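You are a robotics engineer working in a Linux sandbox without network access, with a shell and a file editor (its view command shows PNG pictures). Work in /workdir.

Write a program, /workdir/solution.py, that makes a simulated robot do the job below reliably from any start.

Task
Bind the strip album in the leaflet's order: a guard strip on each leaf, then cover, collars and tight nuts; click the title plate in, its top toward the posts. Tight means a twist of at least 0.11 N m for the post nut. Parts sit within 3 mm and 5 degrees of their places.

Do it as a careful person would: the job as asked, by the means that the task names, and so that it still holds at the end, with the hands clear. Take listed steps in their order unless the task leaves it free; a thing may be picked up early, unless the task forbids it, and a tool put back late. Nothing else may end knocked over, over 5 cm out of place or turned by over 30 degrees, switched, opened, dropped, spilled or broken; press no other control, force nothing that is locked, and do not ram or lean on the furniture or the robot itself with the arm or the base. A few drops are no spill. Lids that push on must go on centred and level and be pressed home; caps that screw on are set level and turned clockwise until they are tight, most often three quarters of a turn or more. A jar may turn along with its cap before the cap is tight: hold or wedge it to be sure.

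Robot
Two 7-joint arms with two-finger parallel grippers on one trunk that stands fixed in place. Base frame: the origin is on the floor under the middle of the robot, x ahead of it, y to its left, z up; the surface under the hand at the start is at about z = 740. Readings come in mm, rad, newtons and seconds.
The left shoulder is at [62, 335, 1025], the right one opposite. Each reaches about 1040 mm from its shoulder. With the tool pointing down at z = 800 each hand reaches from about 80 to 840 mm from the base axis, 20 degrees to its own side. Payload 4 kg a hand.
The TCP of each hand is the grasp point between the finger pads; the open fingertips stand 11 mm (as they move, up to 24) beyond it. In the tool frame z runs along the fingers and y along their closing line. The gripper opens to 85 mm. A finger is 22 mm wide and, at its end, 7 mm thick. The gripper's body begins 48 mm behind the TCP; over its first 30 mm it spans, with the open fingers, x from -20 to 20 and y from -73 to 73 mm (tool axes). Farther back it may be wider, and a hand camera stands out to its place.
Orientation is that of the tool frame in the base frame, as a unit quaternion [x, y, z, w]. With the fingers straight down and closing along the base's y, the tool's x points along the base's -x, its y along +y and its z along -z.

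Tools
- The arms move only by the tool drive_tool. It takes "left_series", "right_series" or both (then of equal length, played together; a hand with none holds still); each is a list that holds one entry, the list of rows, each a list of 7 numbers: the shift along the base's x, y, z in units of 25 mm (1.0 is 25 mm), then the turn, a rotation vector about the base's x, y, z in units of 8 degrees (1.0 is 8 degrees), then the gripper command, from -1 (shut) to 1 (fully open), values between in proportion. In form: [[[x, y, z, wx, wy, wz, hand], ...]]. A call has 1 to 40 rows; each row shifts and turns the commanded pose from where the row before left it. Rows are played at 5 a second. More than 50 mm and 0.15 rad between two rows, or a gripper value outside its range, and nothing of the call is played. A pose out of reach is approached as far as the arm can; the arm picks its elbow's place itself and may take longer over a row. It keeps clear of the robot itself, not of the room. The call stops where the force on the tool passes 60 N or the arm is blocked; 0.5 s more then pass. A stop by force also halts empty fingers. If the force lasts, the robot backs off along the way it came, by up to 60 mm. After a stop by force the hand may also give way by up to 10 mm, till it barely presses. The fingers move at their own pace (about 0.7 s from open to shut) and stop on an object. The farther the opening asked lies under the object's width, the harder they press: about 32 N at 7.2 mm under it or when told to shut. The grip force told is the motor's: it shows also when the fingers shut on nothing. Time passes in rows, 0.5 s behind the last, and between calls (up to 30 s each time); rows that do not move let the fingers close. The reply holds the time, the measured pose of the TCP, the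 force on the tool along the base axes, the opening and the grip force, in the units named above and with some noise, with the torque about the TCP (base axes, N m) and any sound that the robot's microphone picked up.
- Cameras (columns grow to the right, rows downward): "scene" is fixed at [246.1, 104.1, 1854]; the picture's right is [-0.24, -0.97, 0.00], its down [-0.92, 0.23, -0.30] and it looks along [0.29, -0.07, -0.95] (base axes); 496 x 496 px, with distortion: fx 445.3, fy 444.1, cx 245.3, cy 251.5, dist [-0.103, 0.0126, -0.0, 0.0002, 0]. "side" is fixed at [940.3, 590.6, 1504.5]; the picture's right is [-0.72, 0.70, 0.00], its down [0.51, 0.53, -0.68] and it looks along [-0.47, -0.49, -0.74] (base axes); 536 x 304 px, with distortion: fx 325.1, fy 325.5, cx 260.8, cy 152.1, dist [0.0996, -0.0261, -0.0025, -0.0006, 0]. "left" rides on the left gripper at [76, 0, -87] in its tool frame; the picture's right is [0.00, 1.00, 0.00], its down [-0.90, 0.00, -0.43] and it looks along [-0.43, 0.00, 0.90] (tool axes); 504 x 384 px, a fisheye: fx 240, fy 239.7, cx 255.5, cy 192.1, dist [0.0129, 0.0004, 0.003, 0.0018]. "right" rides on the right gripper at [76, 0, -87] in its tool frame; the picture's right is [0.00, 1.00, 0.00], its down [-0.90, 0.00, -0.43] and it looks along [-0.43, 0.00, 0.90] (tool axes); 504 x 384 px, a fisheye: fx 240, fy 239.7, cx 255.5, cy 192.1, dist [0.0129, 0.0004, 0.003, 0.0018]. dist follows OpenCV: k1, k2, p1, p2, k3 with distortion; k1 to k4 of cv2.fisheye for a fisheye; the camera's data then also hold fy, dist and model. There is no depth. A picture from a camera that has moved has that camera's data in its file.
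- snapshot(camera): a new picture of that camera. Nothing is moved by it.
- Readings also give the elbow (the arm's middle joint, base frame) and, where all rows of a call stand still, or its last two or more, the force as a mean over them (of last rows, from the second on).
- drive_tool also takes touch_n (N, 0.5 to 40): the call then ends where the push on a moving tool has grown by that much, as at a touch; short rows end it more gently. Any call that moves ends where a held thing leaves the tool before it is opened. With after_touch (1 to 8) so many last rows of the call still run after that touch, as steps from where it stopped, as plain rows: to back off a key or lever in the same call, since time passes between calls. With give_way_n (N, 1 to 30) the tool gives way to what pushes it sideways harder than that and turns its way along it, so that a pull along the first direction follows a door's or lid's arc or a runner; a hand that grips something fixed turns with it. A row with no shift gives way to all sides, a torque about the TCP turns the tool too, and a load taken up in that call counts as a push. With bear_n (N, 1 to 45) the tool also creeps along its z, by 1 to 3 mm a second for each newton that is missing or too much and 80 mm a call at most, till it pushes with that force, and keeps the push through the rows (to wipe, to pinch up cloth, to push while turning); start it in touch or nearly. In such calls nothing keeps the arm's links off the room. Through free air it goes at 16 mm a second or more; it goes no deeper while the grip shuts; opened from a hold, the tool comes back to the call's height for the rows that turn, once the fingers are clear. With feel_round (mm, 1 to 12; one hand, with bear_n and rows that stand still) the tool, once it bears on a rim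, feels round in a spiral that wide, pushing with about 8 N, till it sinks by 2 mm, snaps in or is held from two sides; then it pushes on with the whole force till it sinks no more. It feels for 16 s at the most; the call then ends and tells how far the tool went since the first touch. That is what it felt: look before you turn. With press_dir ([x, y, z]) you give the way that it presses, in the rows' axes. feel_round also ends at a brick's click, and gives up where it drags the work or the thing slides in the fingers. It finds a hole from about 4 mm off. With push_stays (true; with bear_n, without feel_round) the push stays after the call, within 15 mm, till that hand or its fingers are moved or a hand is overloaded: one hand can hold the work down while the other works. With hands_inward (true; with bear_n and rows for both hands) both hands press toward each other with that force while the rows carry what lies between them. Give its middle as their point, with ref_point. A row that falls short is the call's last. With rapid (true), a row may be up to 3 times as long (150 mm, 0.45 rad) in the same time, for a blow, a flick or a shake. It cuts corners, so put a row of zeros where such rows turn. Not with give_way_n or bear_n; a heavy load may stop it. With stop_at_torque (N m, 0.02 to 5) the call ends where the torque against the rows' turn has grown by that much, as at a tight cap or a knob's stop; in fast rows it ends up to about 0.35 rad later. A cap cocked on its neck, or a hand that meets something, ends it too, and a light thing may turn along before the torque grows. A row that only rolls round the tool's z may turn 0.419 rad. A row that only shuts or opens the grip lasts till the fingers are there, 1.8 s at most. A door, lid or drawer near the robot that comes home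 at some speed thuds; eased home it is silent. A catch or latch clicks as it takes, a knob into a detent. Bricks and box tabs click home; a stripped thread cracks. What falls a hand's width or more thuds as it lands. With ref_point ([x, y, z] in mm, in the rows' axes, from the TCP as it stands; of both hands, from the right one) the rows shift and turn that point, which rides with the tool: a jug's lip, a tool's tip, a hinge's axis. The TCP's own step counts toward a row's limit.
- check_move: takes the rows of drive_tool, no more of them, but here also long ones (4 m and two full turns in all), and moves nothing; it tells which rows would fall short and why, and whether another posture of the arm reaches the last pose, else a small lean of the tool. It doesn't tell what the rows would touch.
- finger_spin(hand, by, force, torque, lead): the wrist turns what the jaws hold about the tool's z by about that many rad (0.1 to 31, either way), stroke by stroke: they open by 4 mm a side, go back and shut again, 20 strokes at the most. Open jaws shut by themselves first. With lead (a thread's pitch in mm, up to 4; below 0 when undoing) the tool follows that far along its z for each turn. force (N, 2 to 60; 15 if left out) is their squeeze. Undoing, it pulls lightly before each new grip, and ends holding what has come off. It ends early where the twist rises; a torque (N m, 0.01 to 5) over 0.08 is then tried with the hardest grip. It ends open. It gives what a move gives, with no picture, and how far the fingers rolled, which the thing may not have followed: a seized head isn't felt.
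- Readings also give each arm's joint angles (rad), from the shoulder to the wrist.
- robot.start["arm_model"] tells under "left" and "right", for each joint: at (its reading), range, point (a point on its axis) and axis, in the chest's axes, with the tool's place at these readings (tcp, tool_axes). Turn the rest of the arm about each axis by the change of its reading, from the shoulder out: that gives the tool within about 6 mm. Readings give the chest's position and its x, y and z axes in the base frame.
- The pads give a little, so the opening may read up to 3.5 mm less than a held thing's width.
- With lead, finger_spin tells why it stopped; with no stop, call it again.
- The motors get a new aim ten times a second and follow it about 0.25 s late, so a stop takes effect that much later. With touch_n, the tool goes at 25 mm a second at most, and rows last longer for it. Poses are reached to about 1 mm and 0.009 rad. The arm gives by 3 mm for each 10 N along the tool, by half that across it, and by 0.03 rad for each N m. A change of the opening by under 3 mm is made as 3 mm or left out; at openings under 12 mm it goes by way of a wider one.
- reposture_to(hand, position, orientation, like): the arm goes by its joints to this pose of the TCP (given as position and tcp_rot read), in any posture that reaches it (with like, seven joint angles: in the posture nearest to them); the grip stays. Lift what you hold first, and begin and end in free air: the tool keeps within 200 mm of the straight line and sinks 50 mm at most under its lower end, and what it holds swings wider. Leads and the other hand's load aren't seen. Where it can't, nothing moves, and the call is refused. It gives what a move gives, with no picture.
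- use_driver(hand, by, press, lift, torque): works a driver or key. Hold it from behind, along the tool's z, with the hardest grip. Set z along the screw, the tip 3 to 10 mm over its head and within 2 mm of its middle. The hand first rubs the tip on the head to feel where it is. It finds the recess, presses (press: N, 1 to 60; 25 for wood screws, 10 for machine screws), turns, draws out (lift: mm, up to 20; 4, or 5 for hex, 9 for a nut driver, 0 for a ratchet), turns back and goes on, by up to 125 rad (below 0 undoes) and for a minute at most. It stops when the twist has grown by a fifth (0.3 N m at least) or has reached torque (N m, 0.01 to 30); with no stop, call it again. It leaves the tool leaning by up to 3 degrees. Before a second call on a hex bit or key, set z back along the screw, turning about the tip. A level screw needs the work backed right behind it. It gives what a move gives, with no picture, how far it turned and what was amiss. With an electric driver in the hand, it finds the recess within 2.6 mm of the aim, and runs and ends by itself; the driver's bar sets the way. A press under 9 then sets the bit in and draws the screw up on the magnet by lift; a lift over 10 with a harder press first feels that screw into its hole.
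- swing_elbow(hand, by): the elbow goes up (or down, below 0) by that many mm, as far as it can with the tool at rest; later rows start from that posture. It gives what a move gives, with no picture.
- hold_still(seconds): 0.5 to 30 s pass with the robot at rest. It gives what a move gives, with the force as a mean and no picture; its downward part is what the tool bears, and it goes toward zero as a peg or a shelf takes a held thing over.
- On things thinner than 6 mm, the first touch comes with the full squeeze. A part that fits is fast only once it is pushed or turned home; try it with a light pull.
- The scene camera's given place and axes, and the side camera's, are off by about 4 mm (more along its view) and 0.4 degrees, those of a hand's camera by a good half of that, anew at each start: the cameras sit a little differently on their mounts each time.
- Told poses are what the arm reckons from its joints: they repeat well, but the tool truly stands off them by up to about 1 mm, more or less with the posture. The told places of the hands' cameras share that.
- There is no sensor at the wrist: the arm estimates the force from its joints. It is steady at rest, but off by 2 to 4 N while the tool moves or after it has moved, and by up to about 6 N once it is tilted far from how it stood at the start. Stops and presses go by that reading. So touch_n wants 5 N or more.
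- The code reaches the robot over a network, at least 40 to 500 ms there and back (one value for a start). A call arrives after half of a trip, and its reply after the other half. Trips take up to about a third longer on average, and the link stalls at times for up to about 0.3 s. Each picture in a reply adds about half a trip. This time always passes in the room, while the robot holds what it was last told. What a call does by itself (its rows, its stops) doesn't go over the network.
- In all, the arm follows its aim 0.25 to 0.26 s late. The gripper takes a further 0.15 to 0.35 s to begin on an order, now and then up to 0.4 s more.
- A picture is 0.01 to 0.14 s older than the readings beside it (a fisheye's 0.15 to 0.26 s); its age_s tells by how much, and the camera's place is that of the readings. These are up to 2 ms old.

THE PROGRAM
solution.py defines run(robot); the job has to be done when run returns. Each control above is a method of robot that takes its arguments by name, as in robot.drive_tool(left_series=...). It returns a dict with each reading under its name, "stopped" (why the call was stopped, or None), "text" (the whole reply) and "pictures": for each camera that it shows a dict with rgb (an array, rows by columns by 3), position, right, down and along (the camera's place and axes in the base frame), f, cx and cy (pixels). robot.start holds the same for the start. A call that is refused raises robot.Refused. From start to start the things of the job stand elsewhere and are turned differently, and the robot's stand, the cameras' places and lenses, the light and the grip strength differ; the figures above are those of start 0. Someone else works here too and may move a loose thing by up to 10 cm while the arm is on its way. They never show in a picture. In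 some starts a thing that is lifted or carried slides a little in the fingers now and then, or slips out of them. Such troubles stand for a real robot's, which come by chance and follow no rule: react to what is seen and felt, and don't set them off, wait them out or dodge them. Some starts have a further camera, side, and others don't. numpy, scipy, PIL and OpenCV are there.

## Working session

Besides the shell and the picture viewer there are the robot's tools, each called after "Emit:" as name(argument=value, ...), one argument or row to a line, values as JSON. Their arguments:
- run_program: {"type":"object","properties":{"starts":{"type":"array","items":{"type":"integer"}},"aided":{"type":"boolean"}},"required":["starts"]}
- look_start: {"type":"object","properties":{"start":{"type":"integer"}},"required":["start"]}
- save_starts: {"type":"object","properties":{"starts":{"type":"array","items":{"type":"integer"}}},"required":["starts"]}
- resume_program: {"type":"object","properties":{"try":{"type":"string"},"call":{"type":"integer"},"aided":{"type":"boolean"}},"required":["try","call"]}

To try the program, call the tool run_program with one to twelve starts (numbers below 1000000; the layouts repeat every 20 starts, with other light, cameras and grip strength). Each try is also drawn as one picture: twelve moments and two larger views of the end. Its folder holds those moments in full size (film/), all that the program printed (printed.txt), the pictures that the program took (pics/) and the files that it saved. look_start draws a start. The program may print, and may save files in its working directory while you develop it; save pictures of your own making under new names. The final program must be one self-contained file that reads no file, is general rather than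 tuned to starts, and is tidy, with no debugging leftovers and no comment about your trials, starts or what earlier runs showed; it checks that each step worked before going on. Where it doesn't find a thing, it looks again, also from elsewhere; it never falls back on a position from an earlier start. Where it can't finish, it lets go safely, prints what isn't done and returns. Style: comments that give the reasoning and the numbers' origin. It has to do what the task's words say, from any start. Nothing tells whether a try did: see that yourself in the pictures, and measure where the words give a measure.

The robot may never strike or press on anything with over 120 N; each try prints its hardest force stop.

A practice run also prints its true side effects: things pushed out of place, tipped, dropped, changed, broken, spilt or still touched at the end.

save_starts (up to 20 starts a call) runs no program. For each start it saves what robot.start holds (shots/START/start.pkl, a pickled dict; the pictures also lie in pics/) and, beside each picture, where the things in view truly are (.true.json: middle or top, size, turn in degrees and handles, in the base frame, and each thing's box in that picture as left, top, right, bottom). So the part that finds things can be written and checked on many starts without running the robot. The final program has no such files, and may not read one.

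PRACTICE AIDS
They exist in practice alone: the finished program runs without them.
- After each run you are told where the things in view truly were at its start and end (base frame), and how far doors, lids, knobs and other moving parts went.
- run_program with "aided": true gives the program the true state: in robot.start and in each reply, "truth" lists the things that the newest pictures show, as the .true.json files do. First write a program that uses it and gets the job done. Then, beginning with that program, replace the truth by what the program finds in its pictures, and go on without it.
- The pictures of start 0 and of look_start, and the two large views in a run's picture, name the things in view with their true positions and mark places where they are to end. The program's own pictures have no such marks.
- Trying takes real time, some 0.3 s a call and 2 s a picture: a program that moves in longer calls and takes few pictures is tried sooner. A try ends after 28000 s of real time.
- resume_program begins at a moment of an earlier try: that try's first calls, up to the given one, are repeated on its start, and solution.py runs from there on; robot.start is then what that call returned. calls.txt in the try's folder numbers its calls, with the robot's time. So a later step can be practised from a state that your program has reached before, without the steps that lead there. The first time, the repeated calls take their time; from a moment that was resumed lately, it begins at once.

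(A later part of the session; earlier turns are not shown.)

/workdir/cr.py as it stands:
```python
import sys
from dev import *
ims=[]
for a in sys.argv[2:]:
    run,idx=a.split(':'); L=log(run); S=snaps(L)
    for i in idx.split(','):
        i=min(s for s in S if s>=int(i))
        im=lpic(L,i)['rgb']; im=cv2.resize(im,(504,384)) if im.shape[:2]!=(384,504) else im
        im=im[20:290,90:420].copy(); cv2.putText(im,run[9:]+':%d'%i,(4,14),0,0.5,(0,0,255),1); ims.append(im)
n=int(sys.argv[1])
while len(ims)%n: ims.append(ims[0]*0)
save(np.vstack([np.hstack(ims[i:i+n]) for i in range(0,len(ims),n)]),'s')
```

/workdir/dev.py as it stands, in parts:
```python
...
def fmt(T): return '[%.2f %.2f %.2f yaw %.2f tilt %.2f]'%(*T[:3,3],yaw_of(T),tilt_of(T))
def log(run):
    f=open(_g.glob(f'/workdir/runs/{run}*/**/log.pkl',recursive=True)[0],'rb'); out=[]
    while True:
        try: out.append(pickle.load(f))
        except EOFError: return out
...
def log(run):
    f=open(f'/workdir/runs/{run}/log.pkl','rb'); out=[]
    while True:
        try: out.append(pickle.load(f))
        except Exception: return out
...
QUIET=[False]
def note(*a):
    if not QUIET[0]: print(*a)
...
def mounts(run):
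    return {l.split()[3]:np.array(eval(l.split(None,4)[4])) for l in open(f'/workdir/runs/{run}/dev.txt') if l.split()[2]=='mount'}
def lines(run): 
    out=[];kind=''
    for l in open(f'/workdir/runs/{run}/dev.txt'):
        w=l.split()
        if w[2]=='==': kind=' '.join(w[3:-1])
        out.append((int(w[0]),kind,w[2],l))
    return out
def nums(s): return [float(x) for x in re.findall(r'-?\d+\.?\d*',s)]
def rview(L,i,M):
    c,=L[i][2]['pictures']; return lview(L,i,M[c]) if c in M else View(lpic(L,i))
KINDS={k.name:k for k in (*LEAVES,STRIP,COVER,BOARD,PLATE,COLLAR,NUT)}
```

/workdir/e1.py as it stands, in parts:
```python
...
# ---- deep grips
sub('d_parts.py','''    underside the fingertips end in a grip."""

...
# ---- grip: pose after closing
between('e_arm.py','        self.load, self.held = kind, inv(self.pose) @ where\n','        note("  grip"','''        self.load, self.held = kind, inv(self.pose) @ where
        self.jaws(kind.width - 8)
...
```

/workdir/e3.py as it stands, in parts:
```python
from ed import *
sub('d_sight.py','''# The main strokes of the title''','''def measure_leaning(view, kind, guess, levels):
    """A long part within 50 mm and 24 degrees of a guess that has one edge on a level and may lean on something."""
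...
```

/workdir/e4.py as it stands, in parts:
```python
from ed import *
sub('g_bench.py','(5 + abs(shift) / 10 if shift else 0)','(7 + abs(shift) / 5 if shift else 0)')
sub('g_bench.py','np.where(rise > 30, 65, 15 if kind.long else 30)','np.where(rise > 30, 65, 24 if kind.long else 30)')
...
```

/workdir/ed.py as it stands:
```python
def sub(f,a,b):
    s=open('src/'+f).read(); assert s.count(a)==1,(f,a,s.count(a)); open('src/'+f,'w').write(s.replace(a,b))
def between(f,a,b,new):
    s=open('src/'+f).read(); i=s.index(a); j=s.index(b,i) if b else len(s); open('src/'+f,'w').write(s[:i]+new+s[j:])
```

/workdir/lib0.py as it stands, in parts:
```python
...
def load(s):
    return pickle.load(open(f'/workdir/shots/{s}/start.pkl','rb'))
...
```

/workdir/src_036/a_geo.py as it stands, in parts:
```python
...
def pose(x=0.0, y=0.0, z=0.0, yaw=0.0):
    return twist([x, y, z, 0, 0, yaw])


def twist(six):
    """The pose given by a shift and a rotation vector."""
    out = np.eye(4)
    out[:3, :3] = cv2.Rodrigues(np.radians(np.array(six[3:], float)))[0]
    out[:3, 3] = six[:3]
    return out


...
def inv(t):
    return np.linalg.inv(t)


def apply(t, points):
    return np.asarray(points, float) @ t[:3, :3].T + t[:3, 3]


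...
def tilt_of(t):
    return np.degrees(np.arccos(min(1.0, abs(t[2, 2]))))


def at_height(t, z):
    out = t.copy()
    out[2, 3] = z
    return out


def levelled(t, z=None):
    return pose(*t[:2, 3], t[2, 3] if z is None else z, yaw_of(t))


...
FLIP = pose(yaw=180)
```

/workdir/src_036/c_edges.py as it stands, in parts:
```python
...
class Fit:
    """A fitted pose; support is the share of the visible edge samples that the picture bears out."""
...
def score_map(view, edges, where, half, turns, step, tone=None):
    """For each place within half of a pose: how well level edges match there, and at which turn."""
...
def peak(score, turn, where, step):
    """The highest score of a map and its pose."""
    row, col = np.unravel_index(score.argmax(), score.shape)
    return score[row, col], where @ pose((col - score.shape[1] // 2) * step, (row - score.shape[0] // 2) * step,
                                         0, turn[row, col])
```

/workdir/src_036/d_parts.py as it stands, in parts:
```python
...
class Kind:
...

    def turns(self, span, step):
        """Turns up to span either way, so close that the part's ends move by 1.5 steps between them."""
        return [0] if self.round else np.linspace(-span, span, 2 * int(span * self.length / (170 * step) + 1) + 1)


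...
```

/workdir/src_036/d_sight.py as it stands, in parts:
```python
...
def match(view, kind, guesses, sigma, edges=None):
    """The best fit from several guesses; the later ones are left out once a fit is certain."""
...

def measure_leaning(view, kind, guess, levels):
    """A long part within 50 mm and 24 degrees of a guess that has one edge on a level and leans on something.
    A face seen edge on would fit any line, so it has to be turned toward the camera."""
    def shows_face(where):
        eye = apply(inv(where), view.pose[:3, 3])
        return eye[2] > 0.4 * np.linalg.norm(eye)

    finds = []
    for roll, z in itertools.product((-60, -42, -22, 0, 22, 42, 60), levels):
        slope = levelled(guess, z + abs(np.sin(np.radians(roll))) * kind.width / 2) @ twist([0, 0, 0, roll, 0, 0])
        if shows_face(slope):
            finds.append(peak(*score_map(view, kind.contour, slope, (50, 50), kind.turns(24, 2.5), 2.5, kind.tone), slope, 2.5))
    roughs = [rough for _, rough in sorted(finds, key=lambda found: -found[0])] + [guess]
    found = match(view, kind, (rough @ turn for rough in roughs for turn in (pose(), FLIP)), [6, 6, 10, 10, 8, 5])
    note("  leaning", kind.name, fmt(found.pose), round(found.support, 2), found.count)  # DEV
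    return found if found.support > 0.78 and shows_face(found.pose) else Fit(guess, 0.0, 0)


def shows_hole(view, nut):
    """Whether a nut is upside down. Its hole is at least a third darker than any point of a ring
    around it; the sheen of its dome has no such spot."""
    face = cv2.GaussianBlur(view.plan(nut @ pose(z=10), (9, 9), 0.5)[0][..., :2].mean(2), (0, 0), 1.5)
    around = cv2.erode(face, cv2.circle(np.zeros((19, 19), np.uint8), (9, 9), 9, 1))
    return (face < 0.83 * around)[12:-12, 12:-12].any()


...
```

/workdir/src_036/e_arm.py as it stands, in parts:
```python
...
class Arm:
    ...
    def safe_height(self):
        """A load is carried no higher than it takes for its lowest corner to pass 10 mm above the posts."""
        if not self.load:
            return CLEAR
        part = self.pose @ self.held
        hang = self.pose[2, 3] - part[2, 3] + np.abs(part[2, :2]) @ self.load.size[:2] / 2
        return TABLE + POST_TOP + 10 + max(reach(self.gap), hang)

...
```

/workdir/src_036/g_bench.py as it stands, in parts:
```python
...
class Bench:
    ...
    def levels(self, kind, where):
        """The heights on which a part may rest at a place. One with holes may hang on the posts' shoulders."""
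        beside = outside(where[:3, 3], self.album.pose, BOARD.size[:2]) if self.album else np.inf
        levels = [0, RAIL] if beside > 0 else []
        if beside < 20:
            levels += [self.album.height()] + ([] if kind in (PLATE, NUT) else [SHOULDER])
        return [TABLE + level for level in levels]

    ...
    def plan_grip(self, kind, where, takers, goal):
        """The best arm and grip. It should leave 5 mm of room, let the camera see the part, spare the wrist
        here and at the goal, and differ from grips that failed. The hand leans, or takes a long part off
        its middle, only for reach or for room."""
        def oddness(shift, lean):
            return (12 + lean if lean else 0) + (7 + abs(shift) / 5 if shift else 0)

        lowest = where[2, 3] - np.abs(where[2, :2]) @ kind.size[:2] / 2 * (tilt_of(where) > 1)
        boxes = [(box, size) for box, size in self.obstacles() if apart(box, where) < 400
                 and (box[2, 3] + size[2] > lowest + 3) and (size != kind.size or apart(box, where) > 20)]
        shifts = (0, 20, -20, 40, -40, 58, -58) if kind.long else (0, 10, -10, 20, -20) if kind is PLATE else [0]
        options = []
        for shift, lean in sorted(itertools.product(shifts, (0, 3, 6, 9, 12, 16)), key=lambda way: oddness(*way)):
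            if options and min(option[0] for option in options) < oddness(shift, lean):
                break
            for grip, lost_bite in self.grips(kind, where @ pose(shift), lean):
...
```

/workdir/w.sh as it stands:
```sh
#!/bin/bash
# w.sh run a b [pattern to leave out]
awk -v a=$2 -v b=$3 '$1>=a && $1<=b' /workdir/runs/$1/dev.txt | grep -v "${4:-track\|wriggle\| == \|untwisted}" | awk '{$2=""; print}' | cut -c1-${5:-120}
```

View /workdir/v/s.png

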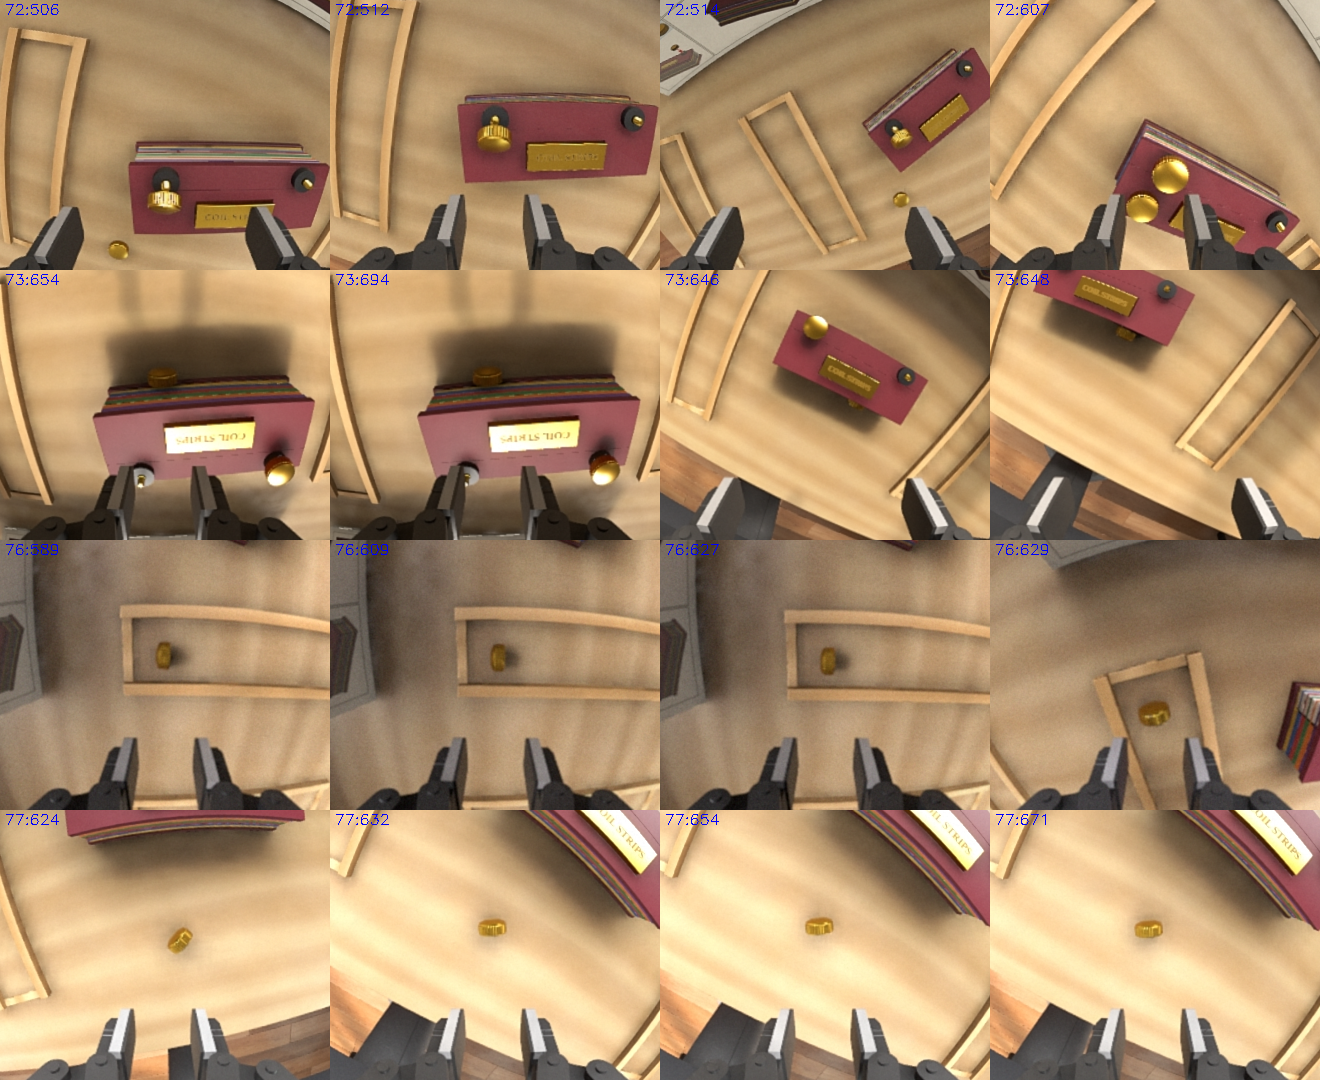

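```bash
cd /workdir && ./w.sh 036_start64 36 143 "wriggle\| == \|untwisted" 170
```

```text
37  measure yellow leaf [513.0 -154.6 750.3 y-98.6 t0.4] 0.99 289
37  plan right [518.4 -155.4 761.5 y-98.6 t0.0] [-0.0 5.5 11.5 0.0 0.0 0.0] 0.5 77.0
39  measure yellow leaf [513.2 -155.2 749.9 y-98.5 t0.9] 0.99 285
39  agree [513.2 -155.2 749.8 y-98.5 t0.0] 0.6
39  plan right [518.6 -156.0 761.3 y-98.5 t0.0] [-0.0 5.5 11.5 0.0 0.0 -0.0] -0.6 77.0
41  feel right [0.2 -0.3 0.2 -0.1 -0.1 -0.3] False
42  grip right yellow leaf 56.0 [-0.1 0.0 -10.8 0.0 0.0 0.0]
44  load [-0.1 0.6 0.4 -1.0 0.0 0.2] 0.98 56.0
44  measure back board [534.6 24.5 740.0 y-105.0 t0.0] 0.95 184
44  track [-0.0 0.2 0.0 0.0 0.0 -0.1] posts [0.0 0.0 0.0 0.0 0.0 0.0] 0.96 207
45  DROP yellow leaf 5 7
45  TROUBLE the yellow leaf is not in the fingers
49  measure yellow leaf [531.6 23.2 751.3 y-105.7 t3.8] 0.55 286
51  measure yellow leaf [530.7 25.3 757.1 y-105.1 t1.3] 0.55 273
53  measure yellow leaf [522.5 25.9 748.0 y74.5 t9.3] 0.58 263
53  plan right [525.8 26.7 770.9 y-105.1 t0.0] [0.0 -8.8 22.9 0.0 0.0 -0.0] 0.5 48.5
55  measure yellow leaf [534.0 26.2 754.5 y-105.3 t1.7] 0.48 288
55  leaning yellow leaf [541.1 27.7 764.8 y75.2 t12.9] 0.51 279
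61  around yellow leaf [(0.65, '[531.5 12.9 748.0 y-105.0 t0.0]'), (0.63, '[530.3 12.4 750.0 y76.5 t0.0]'), (0.35, '[438.3 164.4 750.0 y4.5 t0.0]'), (0.33, '[438.8 161.8 
61  plan right [523.0 15.1 770.9 y-105.0 t0.0] [-0.0 -8.8 22.9 0.0 0.0 0.0] 0.5 48.5
63  measure yellow leaf [541.7 30.0 758.8 y74.7 t9.3] 0.52 289
63  leaning yellow leaf [541.6 29.8 759.6 y74.7 t11.3] 0.54 289
63  plan left [530.3 12.4 761.5 y76.5 t0.0] [0.0 0.0 11.5 0.0 0.0 0.0] 3.2 66.0
66  measure yellow leaf [538.2 20.3 759.0 y74.6 t11.8] 0.55 287
66  leaning yellow leaf [523.8 24.9 760.9 y74.7 t40.9] 0.56 276
82  leaf [394.0 204.0 750.0 y-85.5 t0.0] 0.99 [ 0.51 213.99]
82  leaf [478.0 208.0 750.0 y-85.5 t0.0] 0.92 [ 0.4 275.95]
82  leaf [566.0 216.0 750.0 y-85.5 t0.0] 0.82 [ 0.41 123.14]
82  leaf [422.0 -144.0 750.0 y81.0 t0.0] 0.87 [0.65 5.62]
82  leaf [342.0 -132.0 750.0 y81.0 t0.0] 0.92 [ 0.49 29.15]
82  survey cover [(0.65, '[642.0 -376.0 750.0 y67.5 t0.0]'), (0.33, '[458.0 -144.0 750.0 y85.5 t0.0]'), (0.2, '[514.0 208.0 750.0 y-90.0 t0.0]')]
82  survey guard strip [(0.95, '[460.0 400.0 750.0 y-90.0 t0.0]'), (0.95, '[370.0 400.0 750.0 y-90.0 t0.0]'), (0.95, '[552.5 402.5 750.0 y-90.0 t0.0]'), (0.95, '[505.0 40
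82  survey title plate [(0.89, '[562.5 -342.5 750.0 y69.2 t0.0]'), (0.6, '[567.5 97.5 750.0 y-13.8 t0.0]'), (0.52, '[527.5 332.5 750.0 y-0.0 t0.0]')]
82  survey collar [(0.95, '[375.0 47.5 740.0 y-0.0 t0.0]'), (0.9, '[622.5 32.5 740.0 y-0.0 t0.0]'), (0.7, '[462.5 477.5 740.0 y-0.0 t0.0]'), (0.7, '[370.0 480.0 740.0 y-0
82  survey nut [(0.74, '[430.0 87.5 740.0 y-0.0 t0.0]'), (0.72, '[587.5 92.5 740.0 y-0.0 t0.0]'), (0.66, '[607.5 -57.5 740.0 y-0.0 t0.0]'), (0.65, '[542.5 105.0 740.0 y-0
94  astray left [-0.3 -1.1 -1. 0.2 -0. 0.2]
98  leaf [566.0 212.0 750.0 y-85.5 t0.0] 0.96 [ 0.41 123.26]
98  leaf [394.0 204.0 750.0 y-85.5 t0.0] 0.82 [ 0.51 214.4 ]
98  leaf [478.0 208.0 750.0 y-85.5 t0.0] 0.89 [ 0.4 275.94]
98  leaf [426.0 -144.0 750.0 y81.0 t0.0] 0.95 [0.65 5.61]
98  survey cover [(0.85, '[642.0 -376.0 750.0 y67.5 t0.0]'), (0.37, '[462.0 -148.0 750.0 y85.5 t0.0]'), (0.24, '[514.0 196.0 750.0 y-90.0 t0.0]')]
98  survey guard strip [(0.95, '[505.0 397.5 750.0 y-90.0 t0.0]'), (0.95, '[460.0 397.5 750.0 y-90.0 t0.0]'), (0.95, '[415.0 397.5 750.0 y-90.0 t0.0]'), (0.95, '[370.0 39
98  survey title plate [(0.89, '[565.0 -342.5 750.0 y69.2 t0.0]'), (0.71, '[507.5 -52.5 750.0 y-20.8 t0.0]'), (0.69, '[547.5 105.0 750.0 y-6.9 t0.0]')]
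98  survey collar [(0.96, '[625.0 32.5 740.0 y-0.0 t0.0]'), (0.95, '[375.0 47.5 740.0 y-0.0 t0.0]'), (0.48, '[550.0 -342.5 740.0 y-0.0 t0.0]'), (0.42, '[610.0 -65.0 740.0
98  survey nut [(0.92, '[435.0 85.0 740.0 y-0.0 t0.0]'), (0.8, '[615.0 -55.0 740.0 y-0.0 t0.0]'), (0.7, '[552.5 -380.0 740.0 y-0.0 t0.0]'), (0.7, '[565.0 110.0 740.0 y-0.
98  TROUBLE no yellow leaf is to be seen within reach
98  FAILED yellow leaf
98  plan left [388.5 203.6 761.5 y94.5 t0.0] [0.0 -5.5 11.5 0.0 0.0 180.0] 0.5 77.0
100  measure blue leaf [393.3 205.3 750.7 y-87.3 t0.7] 0.99 288
100  plan left [387.9 205.0 761.8 y92.7 t0.0] [0.0 -5.5 11.5 0.0 0.0 180.0] -0.6 77.0
102  measure blue leaf [393.7 204.7 750.6 y-87.1 t0.3] 0.96 285
102  agree [393.8 205.1 750.2 y-87.2 t0.0] 0.5
102  plan left [388.3 204.8 761.6 y92.8 t0.0] [0.0 -5.5 11.5 0.0 0.0 180.0] -0.5 77.0
104  feel left [0.5 -0.5 0.3 0.0 0.2 -0.1] False
105  grip left blue leaf 56.0 [-0.0 -0.0 -12.2 -0.0 -0.0 -180.0]
106  DROP blue leaf 7 13
106  TROUBLE the blue leaf is not in the fingers
107  plan left [452.8 46.1 761.5 y75.0 t0.0] [-0.0 0.0 11.5 0.0 0.0 180.0] 0.2 66.0
109  measure blue leaf [423.3 56.1 743.9 y-98.3 t5.8] 0.46 291
109  leaning blue leaf [430.1 94.7 752.9 y-99.0 t15.6] 0.93 249
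109  plan right [428.5 95.0 766.4 y-99.0 t7.2] [-0.8 1.9 13.4 -8.0 -3.6 -0.2] 0.9 66.0
112  measure blue leaf [430.4 94.5 751.5 y-99.0 t13.9] 0.99 284
112  agree [430.4 94.5 751.5 y-99.0 t13.9] 0.4
112  plan right [429.2 94.7 765.0 y-99.0 t5.3] [-0.9 1.9 13.4 -8.0 -4.0 -0.3] -0.1 66.0
114  feel right [0.7 -0.2 -0.3 -0.1 0.1 -0.0] False
115  grip right blue leaf 56.0 [-0.8 0.0 -13.7 8.1 3.9 0.3]
115  set down blue leaf [351.9 -128.2 763.5 y-99.6 t9.0]
116  astray right [ 1. -0.9 -1.1 -0.1 0.4 -0.2]
118  feel right [0.3 -0.9 8.6 0.2 -0.0 0.2] True
119  plan right [341.8 -126.4 781.4 y-98.8 t0.0] [0.0 -8.7 22.8 -0.2 0.0 0.0] -1.1 48.5
122  measure blue leaf [351.0 -127.7 756.4 y-99.2 t0.9] 0.98 284
122  plan right [342.4 -126.3 779.0 y-99.2 t0.0] [-0.3 -9.0 22.5 0.5 -0.8 0.0] -1.1 48.5
124  measure blue leaf [351.2 -127.7 756.1 y-99.3 t0.2] 0.99 262
124  agree [351.2 -127.7 756.1 y-99.3 t0.2] 0.2
124  plan right [342.5 -126.2 778.9 y-99.3 t0.0] [-0.1 -8.8 22.7 0.2 -0.2 0.0] -1.1 48.5
126  feel right [-0.2 -0.2 -0.3 -0.1 0.1 0.1] False
127  grip right blue leaf 38.8 [0.4 8.7 -23.0 0.0 0.0 0.0]
129  load [-0.3 0.2 -0.1 -5.8 -0.4 -0.2] 0.91 38.8
129  measure back board [534.0 24.2 740.1 y-105.1 t0.0] 0.55 206
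129  set down blue leaf [338.9 -126.3 772.1 y-98.9 t5.8]
131  feel right [0.2 0.9 8.5 -0.1 -0.3 -0.2] True
135  measure back board [512.1 30.6 740.0 y-103.0 t0.0] 0.33 273
141  around back board [(0.4, '[422.6 -115.6 740.0 y81.0 t0.0]'), (0.39, '[437.6 -90.4 748.0 y-105.0 t0.0]'), (0.13, '[480.8 179.6 748.0 y-87.0 t0.0]'), (0.11, '[478.6 16
143  measure back board [424.0 -146.3 740.0 y81.3 t0.0] 0.49 271
143  TROUBLE the album is not to be seen
143  FAILED blue leaf
```

```bash
cd /workdir && ./w.sh 036_start61 305 368 "wriggle\| == \|untwisted" 170; echo; ./w.sh 036_start75 360 432 "wriggle\| == \|untwisted" 170
```

```text
305  measure cover [497.7 -458.0 749.3 y-104.7 t0.9] 0.94 249
305  plan right [497.7 -458.0 765.9 y-104.6 t0.0] [0.0 0.0 16.0 0.0 0.0 0.0] 0.0 68.0
307  measure cover [498.1 -457.5 750.2 y-104.7 t0.1] 0.98 246
307  agree [498.1 -457.5 750.1 y-104.7 t0.0] 0.6
307  plan right [498.1 -457.5 766.1 y-104.7 t0.0] [0.0 0.0 16.0 0.0 0.0 -0.0] -1.0 68.0
309  feel right [0.1 0.8 -0.5 0.1 -0.2 0.1] False
310  grip right cover 58.0 [-0.2 0.0 -15.7 0.0 0.0 0.0]
311  DROP cover 13 22
311  TROUBLE the cover is not in the fingers
312  plan right [400.1 -138.2 766.0 y-115.9 t0.0] [58.0 0.0 16.0 0.0 0.0 -0.0] 34.4 68.0
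314  measure cover [431.3 -124.9 797.8 y-117.4 t3.1] 0.29 201
314  leaning cover [464.7 -53.2 732.3 y-123.2 t62.3] 0.68 130
320  around cover [(0.57, '[454.2 -153.0 784.0 y-108.5 t0.0]'), (0.52, '[441.4 -170.0 750.0 y72.0 t0.0]'), (0.13, '[485.4 -62.0 750.0 y63.0 t0.0]'), (0.09, '[549.1 -49.1 
320  plan right [454.2 -153.0 801.0 y-108.5 t0.0] [0.0 0.0 17.0 0.0 0.0 0.0] -0.2 68.0
322  measure cover [458.3 -145.2 787.4 y-119.5 t8.0] 0.38 245
322  leaning cover [467.6 -187.5 720.0 y22.1 t56.5] 0.48 243
322  plan right [441.4 -170.0 766.0 y72.0 t0.0] [-0.0 0.0 16.0 0.0 0.0 -0.0] 24.1 68.0
324  measure cover [442.2 -171.7 756.3 y-111.6 t11.5] 0.41 247
324  leaning cover [442.2 -171.7 756.7 y-111.8 t12.4] 0.41 247
325  astray right [-1.7 -0.1 1.1 0.2 -0.1 0.2]
340  survey cover [(0.65, '[442.0 -172.0 750.0 y67.5 t0.0]'), (0.13, '[554.0 -52.0 750.0 y-27.0 t0.0]')]
340  survey title plate [(0.89, '[415.0 -437.5 750.0 y76.2 t0.0]'), (0.54, '[875.0 192.5 750.0 y-0.0 t0.0]'), (0.49, '[760.0 187.5 750.0 y20.8 t0.0]')]
340  survey collar [(0.95, '[352.5 280.0 740.0 y-0.0 t0.0]'), (0.93, '[637.5 -25.0 740.0 y-0.0 t0.0]'), (0.55, '[400.0 -435.0 740.0 y-0.0 t0.0]'), (0.52, '[435.0 -450.0 7
340  survey nut [(0.95, '[380.0 -32.5 740.0 y-0.0 t0.0]'), (0.85, '[667.5 197.5 740.0 y-0.0 t0.0]'), (0.69, '[410.0 -472.5 740.0 y-0.0 t0.0]'), (0.4, '[432.5 -425.0 740.0
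340  plan right [442.0 -172.0 766.0 y67.5 t0.0] [-0.0 0.0 16.0 0.0 0.0 0.0] 24.0 68.0
342  measure cover [441.9 -171.8 755.4 y68.2 t11.2] 0.38 246
342  leaning cover [462.7 -182.1 739.5 y49.0 t59.7] 0.45 242
350  astray left [ 0.8 -1. 1.2 -0.2 -0.1 0. ]
358  survey cover [(0.57, '[430.0 -172.0 750.0 y81.0 t0.0]'), (0.2, '[474.0 -24.0 750.0 y63.0 t0.0]'), (0.19, '[498.0 -156.0 750.0 y-22.5 t0.0]')]
358  survey title plate [(0.88, '[417.5 -437.5 750.0 y76.2 t0.0]'), (0.59, '[512.5 10.0 750.0 y-20.8 t0.0]'), (0.58, '[457.5 -37.5 750.0 y69.2 t0.0]')]
358  survey collar [(0.94, '[637.5 -25.0 740.0 y-0.0 t0.0]'), (0.94, '[352.5 277.5 740.0 y-0.0 t0.0]'), (0.6, '[842.5 210.0 740.0 y-0.0 t0.0]'), (0.4, '[487.5 147.5 740.0
358  survey nut [(0.93, '[380.0 -32.5 740.0 y-0.0 t0.0]'), (0.84, '[670.0 197.5 740.0 y-0.0 t0.0]'), (0.48, '[397.5 -460.0 740.0 y-0.0 t0.0]'), (0.44, '[407.5 -415.0 740.
358  plan right [430.0 -172.0 766.0 y81.0 t0.0] [-0.0 0.0 16.0 0.0 0.0 -0.0] 15.8 68.0
360  measure cover [442.6 -171.5 755.3 y68.5 t10.3] 0.4 242
360  leaning cover [445.7 -170.2 773.0 y68.1 t11.3] 0.44 232
360  plan left [500.3 27.7 766.0 y-117.0 t0.0] [58.0 0.0 16.0 0.0 0.0 180.0] 49.1 68.0
363  measure cover [487.6 -68.9 735.3 y61.8 t3.0] 0.7 245
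363  plan left [487.6 -68.9 756.7 y61.8 t0.0] [-0.6 0.9 21.4 -2.4 -1.7 -0.0] 87.5 68.0
365  measure cover [485.5 -56.7 734.1 y62.2 t2.0] 0.47 245
365  leaning cover [483.7 -87.4 798.7 y-118.8 t24.1] 0.4 216
365  plan right [498.0 -156.0 766.0 y157.5 t0.0] [0.0 -0.0 16.0 0.0 0.0 180.0] 27.4 68.0
368  measure cover [508.8 -147.9 798.1 y170.5 t9.8] 0.25 246
368  leaning cover [480.4 -142.9 755.8 y-26.9 t30.2] 0.3 244
368  TROUBLE no cover is to be seen within reach
368  FAILED cover

361  feel right [-0.3 -0.1 -0.7 0.1 0.2 0.0] False
362  grip right cover 57.9 [0.3 0.0 -15.7 0.0 0.0 0.0]
364  load [-0.1 -0.0 0.2 0.1 -0.5 0.0] 0.91 57.9
364  measure guard strip [644.9 44.5 780.0 y-89.2 t0.0] 0.95 104
364  track [0.8 1.1 0.0 0.0 0.0 1.1] posts [-0.7 -0.2 -0.0 0.0 0.0 -0.1] 0.78 76
365  DROP cover 2 7
365  TROUBLE the cover is not in the fingers
369  measure cover [625.0 44.9 779.1 y-88.5 t11.7] 0.62 248
371  measure cover [624.8 44.2 782.3 y-91.6 t9.4] 0.62 213
373  measure cover [624.6 44.5 785.2 y-89.1 t5.8] 0.71 215
373  plan left [624.9 44.4 801.0 y90.7 t0.0] [-0.0 0.0 17.0 0.0 0.0 180.0] 0.8 68.0
376  measure cover [624.1 43.7 773.5 y-90.1 t1.5] 0.67 251
376  leaning cover [624.0 44.0 773.1 y-90.1 t1.3] 0.68 250
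382  around cover [(0.81, '[544.9 40.4 750.0 y-90.0 t0.0]'), (0.54, '[556.7 40.1 784.0 y-89.3 t0.0]'), (0.22, '[616.9 48.4 750.0 y-90.0 t0.0]'), (0.09, '[676.2 89.5 784.0
382  plan left [540.8 40.4 764.8 y90.0 t12.0] [0.0 -4.1 14.8 -0.0 -18.8 179.0] 28.4 68.0
384  measure cover [541.1 43.3 739.0 y90.5 t0.8] 0.68 254
384  leaning cover [541.1 43.3 739.0 y90.5 t0.8] 0.68 254
384  plan left [556.7 40.1 801.0 y90.7 t0.0] [-0.0 0.0 17.0 0.0 0.0 180.0] 0.9 68.0
386  measure cover [540.9 43.6 740.0 y90.3 t0.7] 0.73 249
386  plan left [537.9 43.5 762.9 y90.3 t9.0] [0.0 3.1 22.9 -9.0 0.0 0.0] 44.9 68.0
388  measure cover [541.2 42.6 739.4 y90.5 t0.6] 0.66 247
388  leaning cover [541.2 42.6 739.4 y90.5 t0.6] 0.66 247
404  survey cover [(0.8, '[538.0 44.0 750.0 y-90.0 t0.0]'), (0.13, '[678.0 8.0 750.0 y9.0 t0.0]'), (0.13, '[682.0 92.0 750.0 y-0.0 t0.0]')]
404  survey title plate [(0.9, '[507.5 -390.0 750.0 y-55.4 t0.0]'), (0.67, '[662.5 30.0 750.0 y-90.0 t0.0]'), (0.46, '[805.0 -82.5 750.0 y-90.0 t0.0]')]
404  survey collar [(0.94, '[452.5 -255.0 740.0 y-0.0 t0.0]'), (0.93, '[727.5 -7.5 740.0 y-0.0 t0.0]'), (0.55, '[497.5 -405.0 740.0 y-0.0 t0.0]'), (0.55, '[527.5 -392.5 7
404  survey nut [(0.89, '[732.5 57.5 740.0 y-0.0 t0.0]'), (0.71, '[760.0 -240.0 740.0 y-0.0 t0.0]'), (0.69, '[522.5 -425.0 740.0 y-0.0 t0.0]'), (0.35, '[757.5 -502.5 740.
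404  plan left [538.0 44.0 766.0 y90.0 t0.0] [0.0 0.0 16.0 0.0 0.0 180.0] 20.8 68.0
406  measure cover [541.1 43.4 740.0 y90.2 t0.8] 0.7 253
406  plan left [538.1 43.2 762.9 y90.2 t9.0] [0.0 3.1 23.1 -9.0 0.0 0.0] 45.5 68.0
408  measure cover [541.0 42.6 739.7 y90.4 t0.6] 0.67 247
408  leaning cover [541.0 42.6 739.8 y90.4 t0.6] 0.67 247
424  survey cover [(0.89, '[542.0 36.0 750.0 y-90.0 t0.0]'), (0.17, '[670.0 12.0 750.0 y4.5 t0.0]'), (0.12, '[674.0 92.0 750.0 y-0.0 t0.0]')]
424  survey title plate [(0.89, '[510.0 -390.0 750.0 y-55.4 t0.0]'), (0.65, '[650.0 125.0 750.0 y-90.0 t0.0]'), (0.65, '[647.5 -40.0 750.0 y-90.0 t0.0]')]
424  survey collar [(0.95, '[450.0 -255.0 740.0 y-0.0 t0.0]'), (0.94, '[727.5 -5.0 740.0 y-0.0 t0.0]'), (0.43, '[727.5 -102.5 740.0 y-0.0 t0.0]'), (0.4, '[497.5 -400.0 74
424  survey nut [(0.88, '[735.0 57.5 740.0 y-0.0 t0.0]'), (0.72, '[767.5 -240.0 740.0 y-0.0 t0.0]'), (0.65, '[487.5 -382.5 740.0 y-0.0 t0.0]'), (0.63, '[512.5 -427.5 740.
424  plan left [542.0 36.0 766.0 y90.0 t0.0] [0.0 0.0 16.0 0.0 0.0 180.0] 21.6 68.0
426  measure cover [541.2 43.3 740.4 y90.2 t0.0] 0.7 253
426  plan left [538.1 43.3 762.9 y90.3 t9.0] [0.0 3.1 22.7 -9.0 0.0 0.0] 44.0 68.0
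428  measure cover [541.3 42.7 739.5 y90.4 t0.6] 0.64 247
428  leaning cover [541.3 42.7 739.5 y90.4 t0.7] 0.64 247
428  plan left [689.9 13.6 766.0 y-175.5 t0.0] [20.0 0.0 16.0 0.0 0.0 180.0] 38.3 68.0
430  measure cover [644.4 22.7 790.6 y1.1 t1.6] 0.33 245
430  leaning cover [639.0 2.6 781.9 y179.2 t2.3] 0.38 244
430  plan left [674.0 92.0 766.0 y180.0 t0.0] [0.0 0.0 16.0 0.0 0.0 180.0] 27.0 68.0
432  measure cover [650.1 82.8 802.0 y-178.7 t3.2] 0.34 246
432  leaning cover [636.2 92.4 745.2 y-2.1 t9.2] 0.35 245
432  TROUBLE no cover is to be seen within reach
432  FAILED cover
```

```bash
cd /workdir && python cr.py 4 036_start64:49,53,57,61 036_start61:314,318,324,342 036_start75:369,376,386,388
```

```text
(no output)
```

View /workdir/v/s.png

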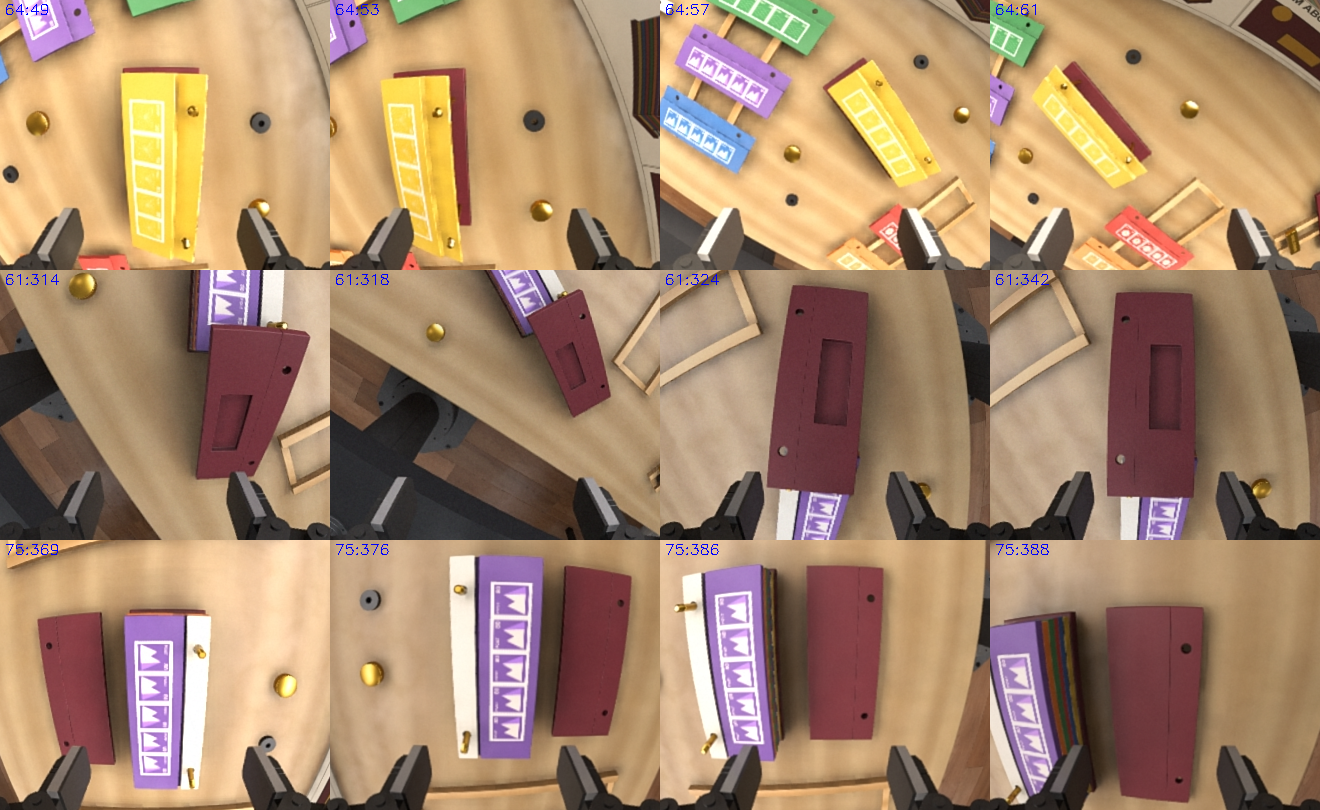

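```bash
cd /workdir && cat dev.py | head -80; cat ed.py; cat src/z_dev.py
```

```text
import sys; sys.path.insert(0,'/workdir')
from lib0 import *
import glob as _g
for _f in sorted(_g.glob('/workdir/src/[a-y]_*.py')): exec(compile(open(_f).read(),_f,'exec'))
def qpose(p,q):
    t=np.eye(4); t[:3,:3]=Rotation.from_quat(q).as_matrix(); t[:3,3]=p; return t
def mount_of(s,h):
    d=load(s); return inv(qpose(d[h+'_position'],d[h+'_tcp_rot']))@View(d['pictures'][h]).told
def draw(v,items,k=2,mask=True):
    im=v.rgb.astype(np.uint8).copy()
    if mask: im[cv2.morphologyEx(v.clear,cv2.MORPH_GRADIENT,np.ones((2,2)))>0]=(255,0,255)
    im=up(im,k).copy()
    for model,T in items:
        e=model(apply(inv(T),v.pose[:3,3])); P=apply(T,e[:,:3]); ok=v.sees(P)
        for u in v.project(P[ok]): cv2.circle(im,tuple(((u*k+(k-1)/2)*16).astype(int).tolist()),12,(0,255,255),-1,cv2.LINE_AA,4)
    return im
def fmt(T): return '[%.2f %.2f %.2f yaw %.2f tilt %.2f]'%(*T[:3,3],yaw_of(T),tilt_of(T))
def log(run):
    f=open(_g.glob(f'/workdir/runs/{run}*/**/log.pkl',recursive=True)[0],'rb'); out=[]
    while True:
        try: out.append(pickle.load(f))
        except EOFError: return out
def lpic(L,i,c=None):
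    P=L[i][2]['pictures']; p=dict(P[c] if c else list(P.values())[0]); p['rgb']=cv2.imdecode(p['png'],1); return p
np.set_printoptions(suppress=True,linewidth=200)
def lview(L,i,mount):
    c,=L[i][2]['pictures']; j=i
    while c+'_position' not in L[j][2]: j-=1
    r=L[j][2]; return View(lpic(L,i)).ride(qpose(r[c+'_position'],r[c+'_tcp_rot'])@DOWN,mount,r[c+'_finger_gap'])
def crop(v,P,h=40,k=5,im=None):
    u=v.project(np.array(P,float)).round().astype(int); a=np.pad(v.rgb.astype(np.uint8),((h,h),(h,h),(0,0)))
    return up(a[u[1]:u[1]+2*h,u[0]:u[0]+2*h],k)
def dcrop(v,items,P,h=40,k=5):
    u=v.project(np.array(P,float)).round().astype(int).clip(0,[503,383])*k; a=np.pad(draw(v,items,k),((h*k,h*k),(h*k,h*k),(0,0)))
    return a[u[1]:u[1]+2*h*k,u[0]:u[0]+2*h*k]
def log(run):
    f=open(f'/workdir/runs/{run}/log.pkl','rb'); out=[]
    while True:
        try: out.append(pickle.load(f))
        except Exception: return out
def snaps(L): return [i for i,(n,k,r) in enumerate(L) if n=='snapshot']
def mount0(L,h):
    r=L[0][2]; return inv(qpose(r[h+'_position'],r[h+'_tcp_rot'])@DOWN)@View(lpic(L,0,h)).pose

QUIET=[False]
def note(*a):
    if not QUIET[0]: print(*a)
def six(T): return '['+' '.join('%.1f'%x for x in untwist(T))+']'
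import re
def mounts(run):
    return {l.split()[3]:np.array(eval(l.split(None,4)[4])) for l in open(f'/workdir/runs/{run}/dev.txt') if l.split()[2]=='mount'}
def lines(run): 
    out=[];kind=''
    for l in open(f'/workdir/runs/{run}/dev.txt'):
        w=l.split()
        if w[2]=='==': kind=' '.join(w[3:-1])
        out.append((int(w[0]),kind,w[2],l))
    return out
def nums(s): return [float(x) for x in re.findall(r'-?\d+\.?\d*',s)]
def rview(L,i,M):
    c,=L[i][2]['pictures']; return lview(L,i,M[c]) if c in M else View(lpic(L,i))
KINDS={k.name:k for k in (*LEAVES,STRIP,COVER,BOARD,PLATE,COLLAR,NUT)}
def sub(f,a,b):
    s=open('src/'+f).read(); assert s.count(a)==1,(f,a,s.count(a)); open('src/'+f,'w').write(s.replace(a,b))
def between(f,a,b,new):
    s=open('src/'+f).read(); i=s.index(a); j=s.index(b,i) if b else len(s); open('src/'+f,'w').write(s[:i]+new+s[j:])


import pickle as _pk, glob as _gl, os as _os
from PIL import Image as _Im
REPLAY=None; LAST=1e9
def _load(run):
    d=_gl.glob(f'/workdir/runs/{run}*')[0]; f=open(d+'/log.pkl','rb'); L=[]
    while True:
        try: L.append(_pk.load(f))
        except Exception: break
    return L
def _full(rep):
    rep=dict(rep); rep['pictures']={c:dict(p,rgb=cv2.imdecode(p['png'],1)) for c,p in rep['pictures'].items()}; return rep
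class _Rec:
    def __init__(s, r):
        s._r=r; s.old=_load(REPLAY[0])[:REPLAY[1]+1] if REPLAY else []
        s.start=_full(s.old[0][2]) if s.old else r.start
        s.Refused=r.Refused; s.n=0; s.clock=0; s.f=open('log.pkl','wb'); s._put('start',{},s.start)
    def _put(s,name,kw,rep):
        d={k:v for k,v in rep.items() if k!='pictures'}
        d['pictures']={c:dict({k:v for k,v in p.items() if k!='rgb'},png=cv2.imencode('.png',np.asarray(p['rgb'],np.uint8))[1]) for c,p in (rep.get('pictures') or {}).items()}
        _pk.dump((name,kw,d),s.f); s.f.flush()
    def __getattr__(s,name):
        def g(**kw):
            if s.n+1<len(s.old):
                assert s.old[s.n+1][0]==name,(s.n+1,name,s.old[s.n+1][0]); rep=_full(s.old[s.n+1][2])
            elif s.n>=LAST: raise _End
            else: rep=getattr(s._r,name)(**kw)
            if s.n+2==len(s.old): hook()
            s.n+=1; s._put(name,kw,rep); s.last=rep; s.clock=rep.get('clock',s.clock); return rep
        return g
def note(*a):
    with open('dev.txt','a') as f: print(R.n,'%.0fs'%R.clock,*a,file=f)
def fmt(T): return '[%.1f %.1f %.1f y%.1f t%.1f]'%(*T[:3,3],yaw_of(T),tilt_of(T))
def six(T): return '['+' '.join('%.1f'%x for x in untwist(T))+']'
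def extra(t): return ' | '.join(l for l in t.split('\n') if not l.startswith(('left','right','chest','clock')))

class _End(Exception): pass
def hook(): pass
def after(job): pass
def experiment(job): job.run(); print('DONE'); note('DONE'); after(job)
def run(robot):
    global R,job
    R=_Rec(robot); job=Job(R)
    try: experiment(job)
    except _End: return
    except (Trouble, robot.Refused) as trouble:
        print(f"Stopped: {trouble}. Not done: {', '.join(kind.name for kind, _ in job.todo)}."); note('STOPPED',trouble)
    job.leave()
```

```bash
cd /workdir && python - <<'E'
from ed import *
between('d_sight.py','def measure_leaning','def shows_hole','''def measure_leaning(view, kind, guess, levels):
    """A long part within 50 mm and 24 degrees of a guess that leans on something or hangs on the posts, with
    its low edge among some levels. A face seen edge on would fit any line, so it has to be turned toward the camera."""
    def shows_face(where):
        eye = apply(inv(where), view.pose[:3, 3])
        return eye[2] > 0.4 * np.linalg.norm(eye)

    finds, leans = [], [(roll, 0) for roll in (-60, -42, -22, 0, 22, 42, 60)] + [(0, -18), (0, 18)]
    for lean, z in itertools.product(leans, np.arange(min(levels), max(levels) + 5, 10)):
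        slope = levelled(guess) @ twist([0, 0, 0, *lean, 0])
        slope = at_height(slope, z + kind.dip(slope))
        if shows_face(slope):
            finds.append(peak(*score_map(view, kind.contour, slope, (50, 50), kind.turns(24, 2.5), 2.5, kind.tone), slope, 2.5))
    roughs = [rough for _, rough in sorted(finds, key=lambda found: -found[0])[:14]] + [guess]
    found = match(view, kind, (rough @ turn for rough in roughs for turn in (pose(), FLIP)), [6, 6, 10, 10, 8, 5])
    note("  leaning", kind.name, fmt(found.pose), round(found.support, 2), found.count)  # DEV
    return found if found.support > 0.78 and shows_face(found.pose) else Fit(guess, 0.0, 0)


''')
sub('d_parts.py','''    def turns(self, span, step):''','''    def dip(self, where):
        """How far a tilted part's lowest corner is below its middle."""
        return np.abs(where[2, :2]) @ self.size[:2] / 2

    def turns(self, span, step):''')
sub('e_arm.py',"np.abs(part[2, :2]) @ self.load.size[:2] / 2","self.load.dip(part)")
sub('g_bench.py',"np.abs(where[2, :2]) @ kind.size[:2] / 2 * (tilt_of(where) > 1)","kind.dip(where) * (tilt_of(where) > 1)")
E
cat > t_lean.py <<'E'
from dev import *
import glob,os,time
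from multiprocessing import Pool
import dev
QUIET[0]=True
def one(run):
    ls=lines(run); idx=[k for k,l in enumerate(ls) if l[2]=='leaning']
    if not idx: return []
    L=log(run); M=mounts(run); out=[]
    alb=None
    for l in ls:
        if l[2]=='calibrate': alb=nums(l[3].split('[')[1])[:2]
    for k in idx:
        i,_,_,l=ls[k]; name=l.split('leaning ')[1].split(' [')[0]; kind=KINDS[name]; old=nums(l.split('[')[1])
        j=max(j for j in range(k) if ls[j][2]=='plan'); p=nums(ls[j][3].split('[')[1]); rel=nums(ls[j][3].split('[')[2])[:6]
        guess=pose(*p[:4])@inv(twist(rel[:3]+[0,0,rel[5]]))
        near=np.hypot(*(guess[:2,3]-alb))<70
        lev=[740,750]+([797.5] if near else [])
        v=rview(L,i,M); t=time.process_time(); f=measure_leaning(v,kind,guess,lev); t=time.process_time()-t
        same=np.linalg.norm(f.pose[:3,3]-old[:3])<4
        if (f.support>0.78)!=(old[5]>0.78) or (f.support>0.78 and not same): out.append(f'{run} {i} {name} old {old[:6]} new {fmt(f.pose)} {f.support:.2f} {t:.1f}s')
        else: out.append(None)
    return out
runs=[os.path.basename(r) for r in sorted(glob.glob('runs/03[2-6]_start*')) if os.path.exists(r+'/log.pkl') and os.path.exists(r+'/dev.txt')]
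with Pool(os.cpu_count()) as p: res=sum(p.map(one,runs,1),[])
print(len(res)); print('\n'.join(r for r in res if r))
E
nproc; time OMP_NUM_THREADS=1 python t_lean.py
```

```text
2
34
036_start61 322 cover old [467.6, -187.5, 720.0, 22.1, 56.5, 0.48] new [442.60 -178.36 772.83 yaw -113.64 tilt 26.09] 0.92 0.5s
036_start61 324 cover old [442.2, -171.7, 756.7, -111.8, 12.4, 0.41] new [442.84 -178.15 772.07 yaw -113.58 tilt 26.00] 0.94 0.5s
036_start61 342 cover old [462.7, -182.1, 739.5, 49.0, 59.7, 0.45] new [442.61 -177.96 772.36 yaw -113.56 tilt 25.94] 0.92 0.5s
036_start61 360 cover old [445.7, -170.2, 773.0, 68.1, 11.3, 0.44] new [442.91 -178.07 771.58 yaw -113.38 tilt 25.83] 0.96 0.5s
036_start64 55 yellow leaf old [541.1, 27.7, 764.8, 75.2, 12.9, 0.51] new [535.58 24.00 787.72 yaw -105.37 tilt 25.35] 0.98 1.7s
036_start64 63 yellow leaf old [541.6, 29.8, 759.6, 74.7, 11.3, 0.54] new [535.48 23.72 787.24 yaw -105.28 tilt 24.74] 0.97 1.7s
036_start64 66 yellow leaf old [523.8, 24.9, 760.9, 74.7, 40.9, 0.56] new [535.20 24.44 786.14 yaw -105.93 tilt 26.89] 0.93 1.8s
real	0m25.721s
user	0m37.783s
sys	0m0.408s
```

```bash
cd /workdir && cat rp.py; echo -----; cat xr.py; echo ----; cat x.sh build.sh; sed -n 42,50p runs/036_start64/calls.txt | cut -c1-150
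```

```text
"""offline replay: state(run,call,src) -> module namespace with job"""
import glob,os,pickle,numpy as np
def state(run,call,src='src'):
    ns={}; code=''.join(open(f).read() for f in sorted(glob.glob(f'/workdir/{src}/[a-z]_*.py')))
    exec(compile(code,'sol','exec'),ns); ns['REPLAY']=(run,call); ns['LAST']=call; ns['note']=lambda *a:None
    class Rb:
        class Refused(Exception): pass
    ns['run'](Rb()); return ns
def dump(run,call,src):
    ns=state(run,call,src); b=ns['job'].bench
    d=dict(lying=[(k.name,w) for k,w in b.lying],rails=b.rails,leaflet=b.leaflet,album=b.album.pose,parts=[(k.name,s) for k,s in b.album.parts],slots=b.slots,bars=getattr(b,'bars',[]),wanted={k.name:n for k,n in b.wanted.items()},mounts={a.name:a.mount for a in b.arms},todo=len(ns['job'].todo))
    pickle.dump(d,open(f'/workdir/st_{run}_{call}.pkl','wb'))
if __name__=='__main__':
    import sys; dump(sys.argv[1],int(sys.argv[2]),sys.argv[3])
-----
def experiment(job):
    b=job.bench; K={k.name:k for k in (*LEAVES,STRIP,COVER,BOARD,PLATE,COLLAR,NUT)}
    def key(f):
        run,call=f[len('/workdir/st_'):-4].rsplit('_',1); r=_load(run)[int(call)][2]
        return abs(r['clock']-R.start['clock'])+sum(np.abs(np.subtract(r[h+'_position'],R.start[h+'_position'])).sum() for h in ('left','right'))
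    f=min(_gl.glob('/workdir/st_*.pkl'),key=key); d=_pk.load(open(f,'rb')); note(f)
    b.lying=[(K[n],w) for n,w in d['lying']]; b.rails,b.leaflet,b.slots,b.bars=d['rails'],d['leaflet'],d['slots'],d['bars']
    job.album=b.album=Album(d['album']); b.album.parts=[(K[n],s) for n,s in d['parts']]; b.wanted=Counter({K[n]:c for n,c in d['wanted'].items()}); b.surveys=1
    for a in b.arms: a.mount=d['mounts'][a.name]; note('mount',a.name,a.mount.tolist())
    job.todo=job.todo[-d['todo']:][:1]; job.prepare=lambda:None
    job.run(); note('DONE'); raise _End
LAST=130
_init=_Rec.__init__
def _i(s,r):
    _init(s,r); s.start=dict(s.start,pictures=_full(_load('023_start6')[0][2])['pictures'])
_Rec.__init__=_i
----
#!/bin/bash
# build with an experiment appended
cd /workdir; ./build.sh; cat >> solution.py
#!/bin/bash
cd /workdir
if [ "$1" = final ]; then cat src/[a-y]_*.py | grep -v '# DEV$' > solution.py; else cat src/[a-y]_*.py src/z_dev.py > solution.py; fi
python -c "import ast;ast.parse(open('solution.py').read())" && wc -l solution.py
42 134.9 s drive_tool
43 138.7 s drive_tool
44 139.0 s snapshot
45 142.9 s drive_tool
46 144.6 s drive_tool
47 145.8 s drive_tool
48 147.5 s drive_tool
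49 147.8 s snapshot
50 150.2 s drive_tool
```

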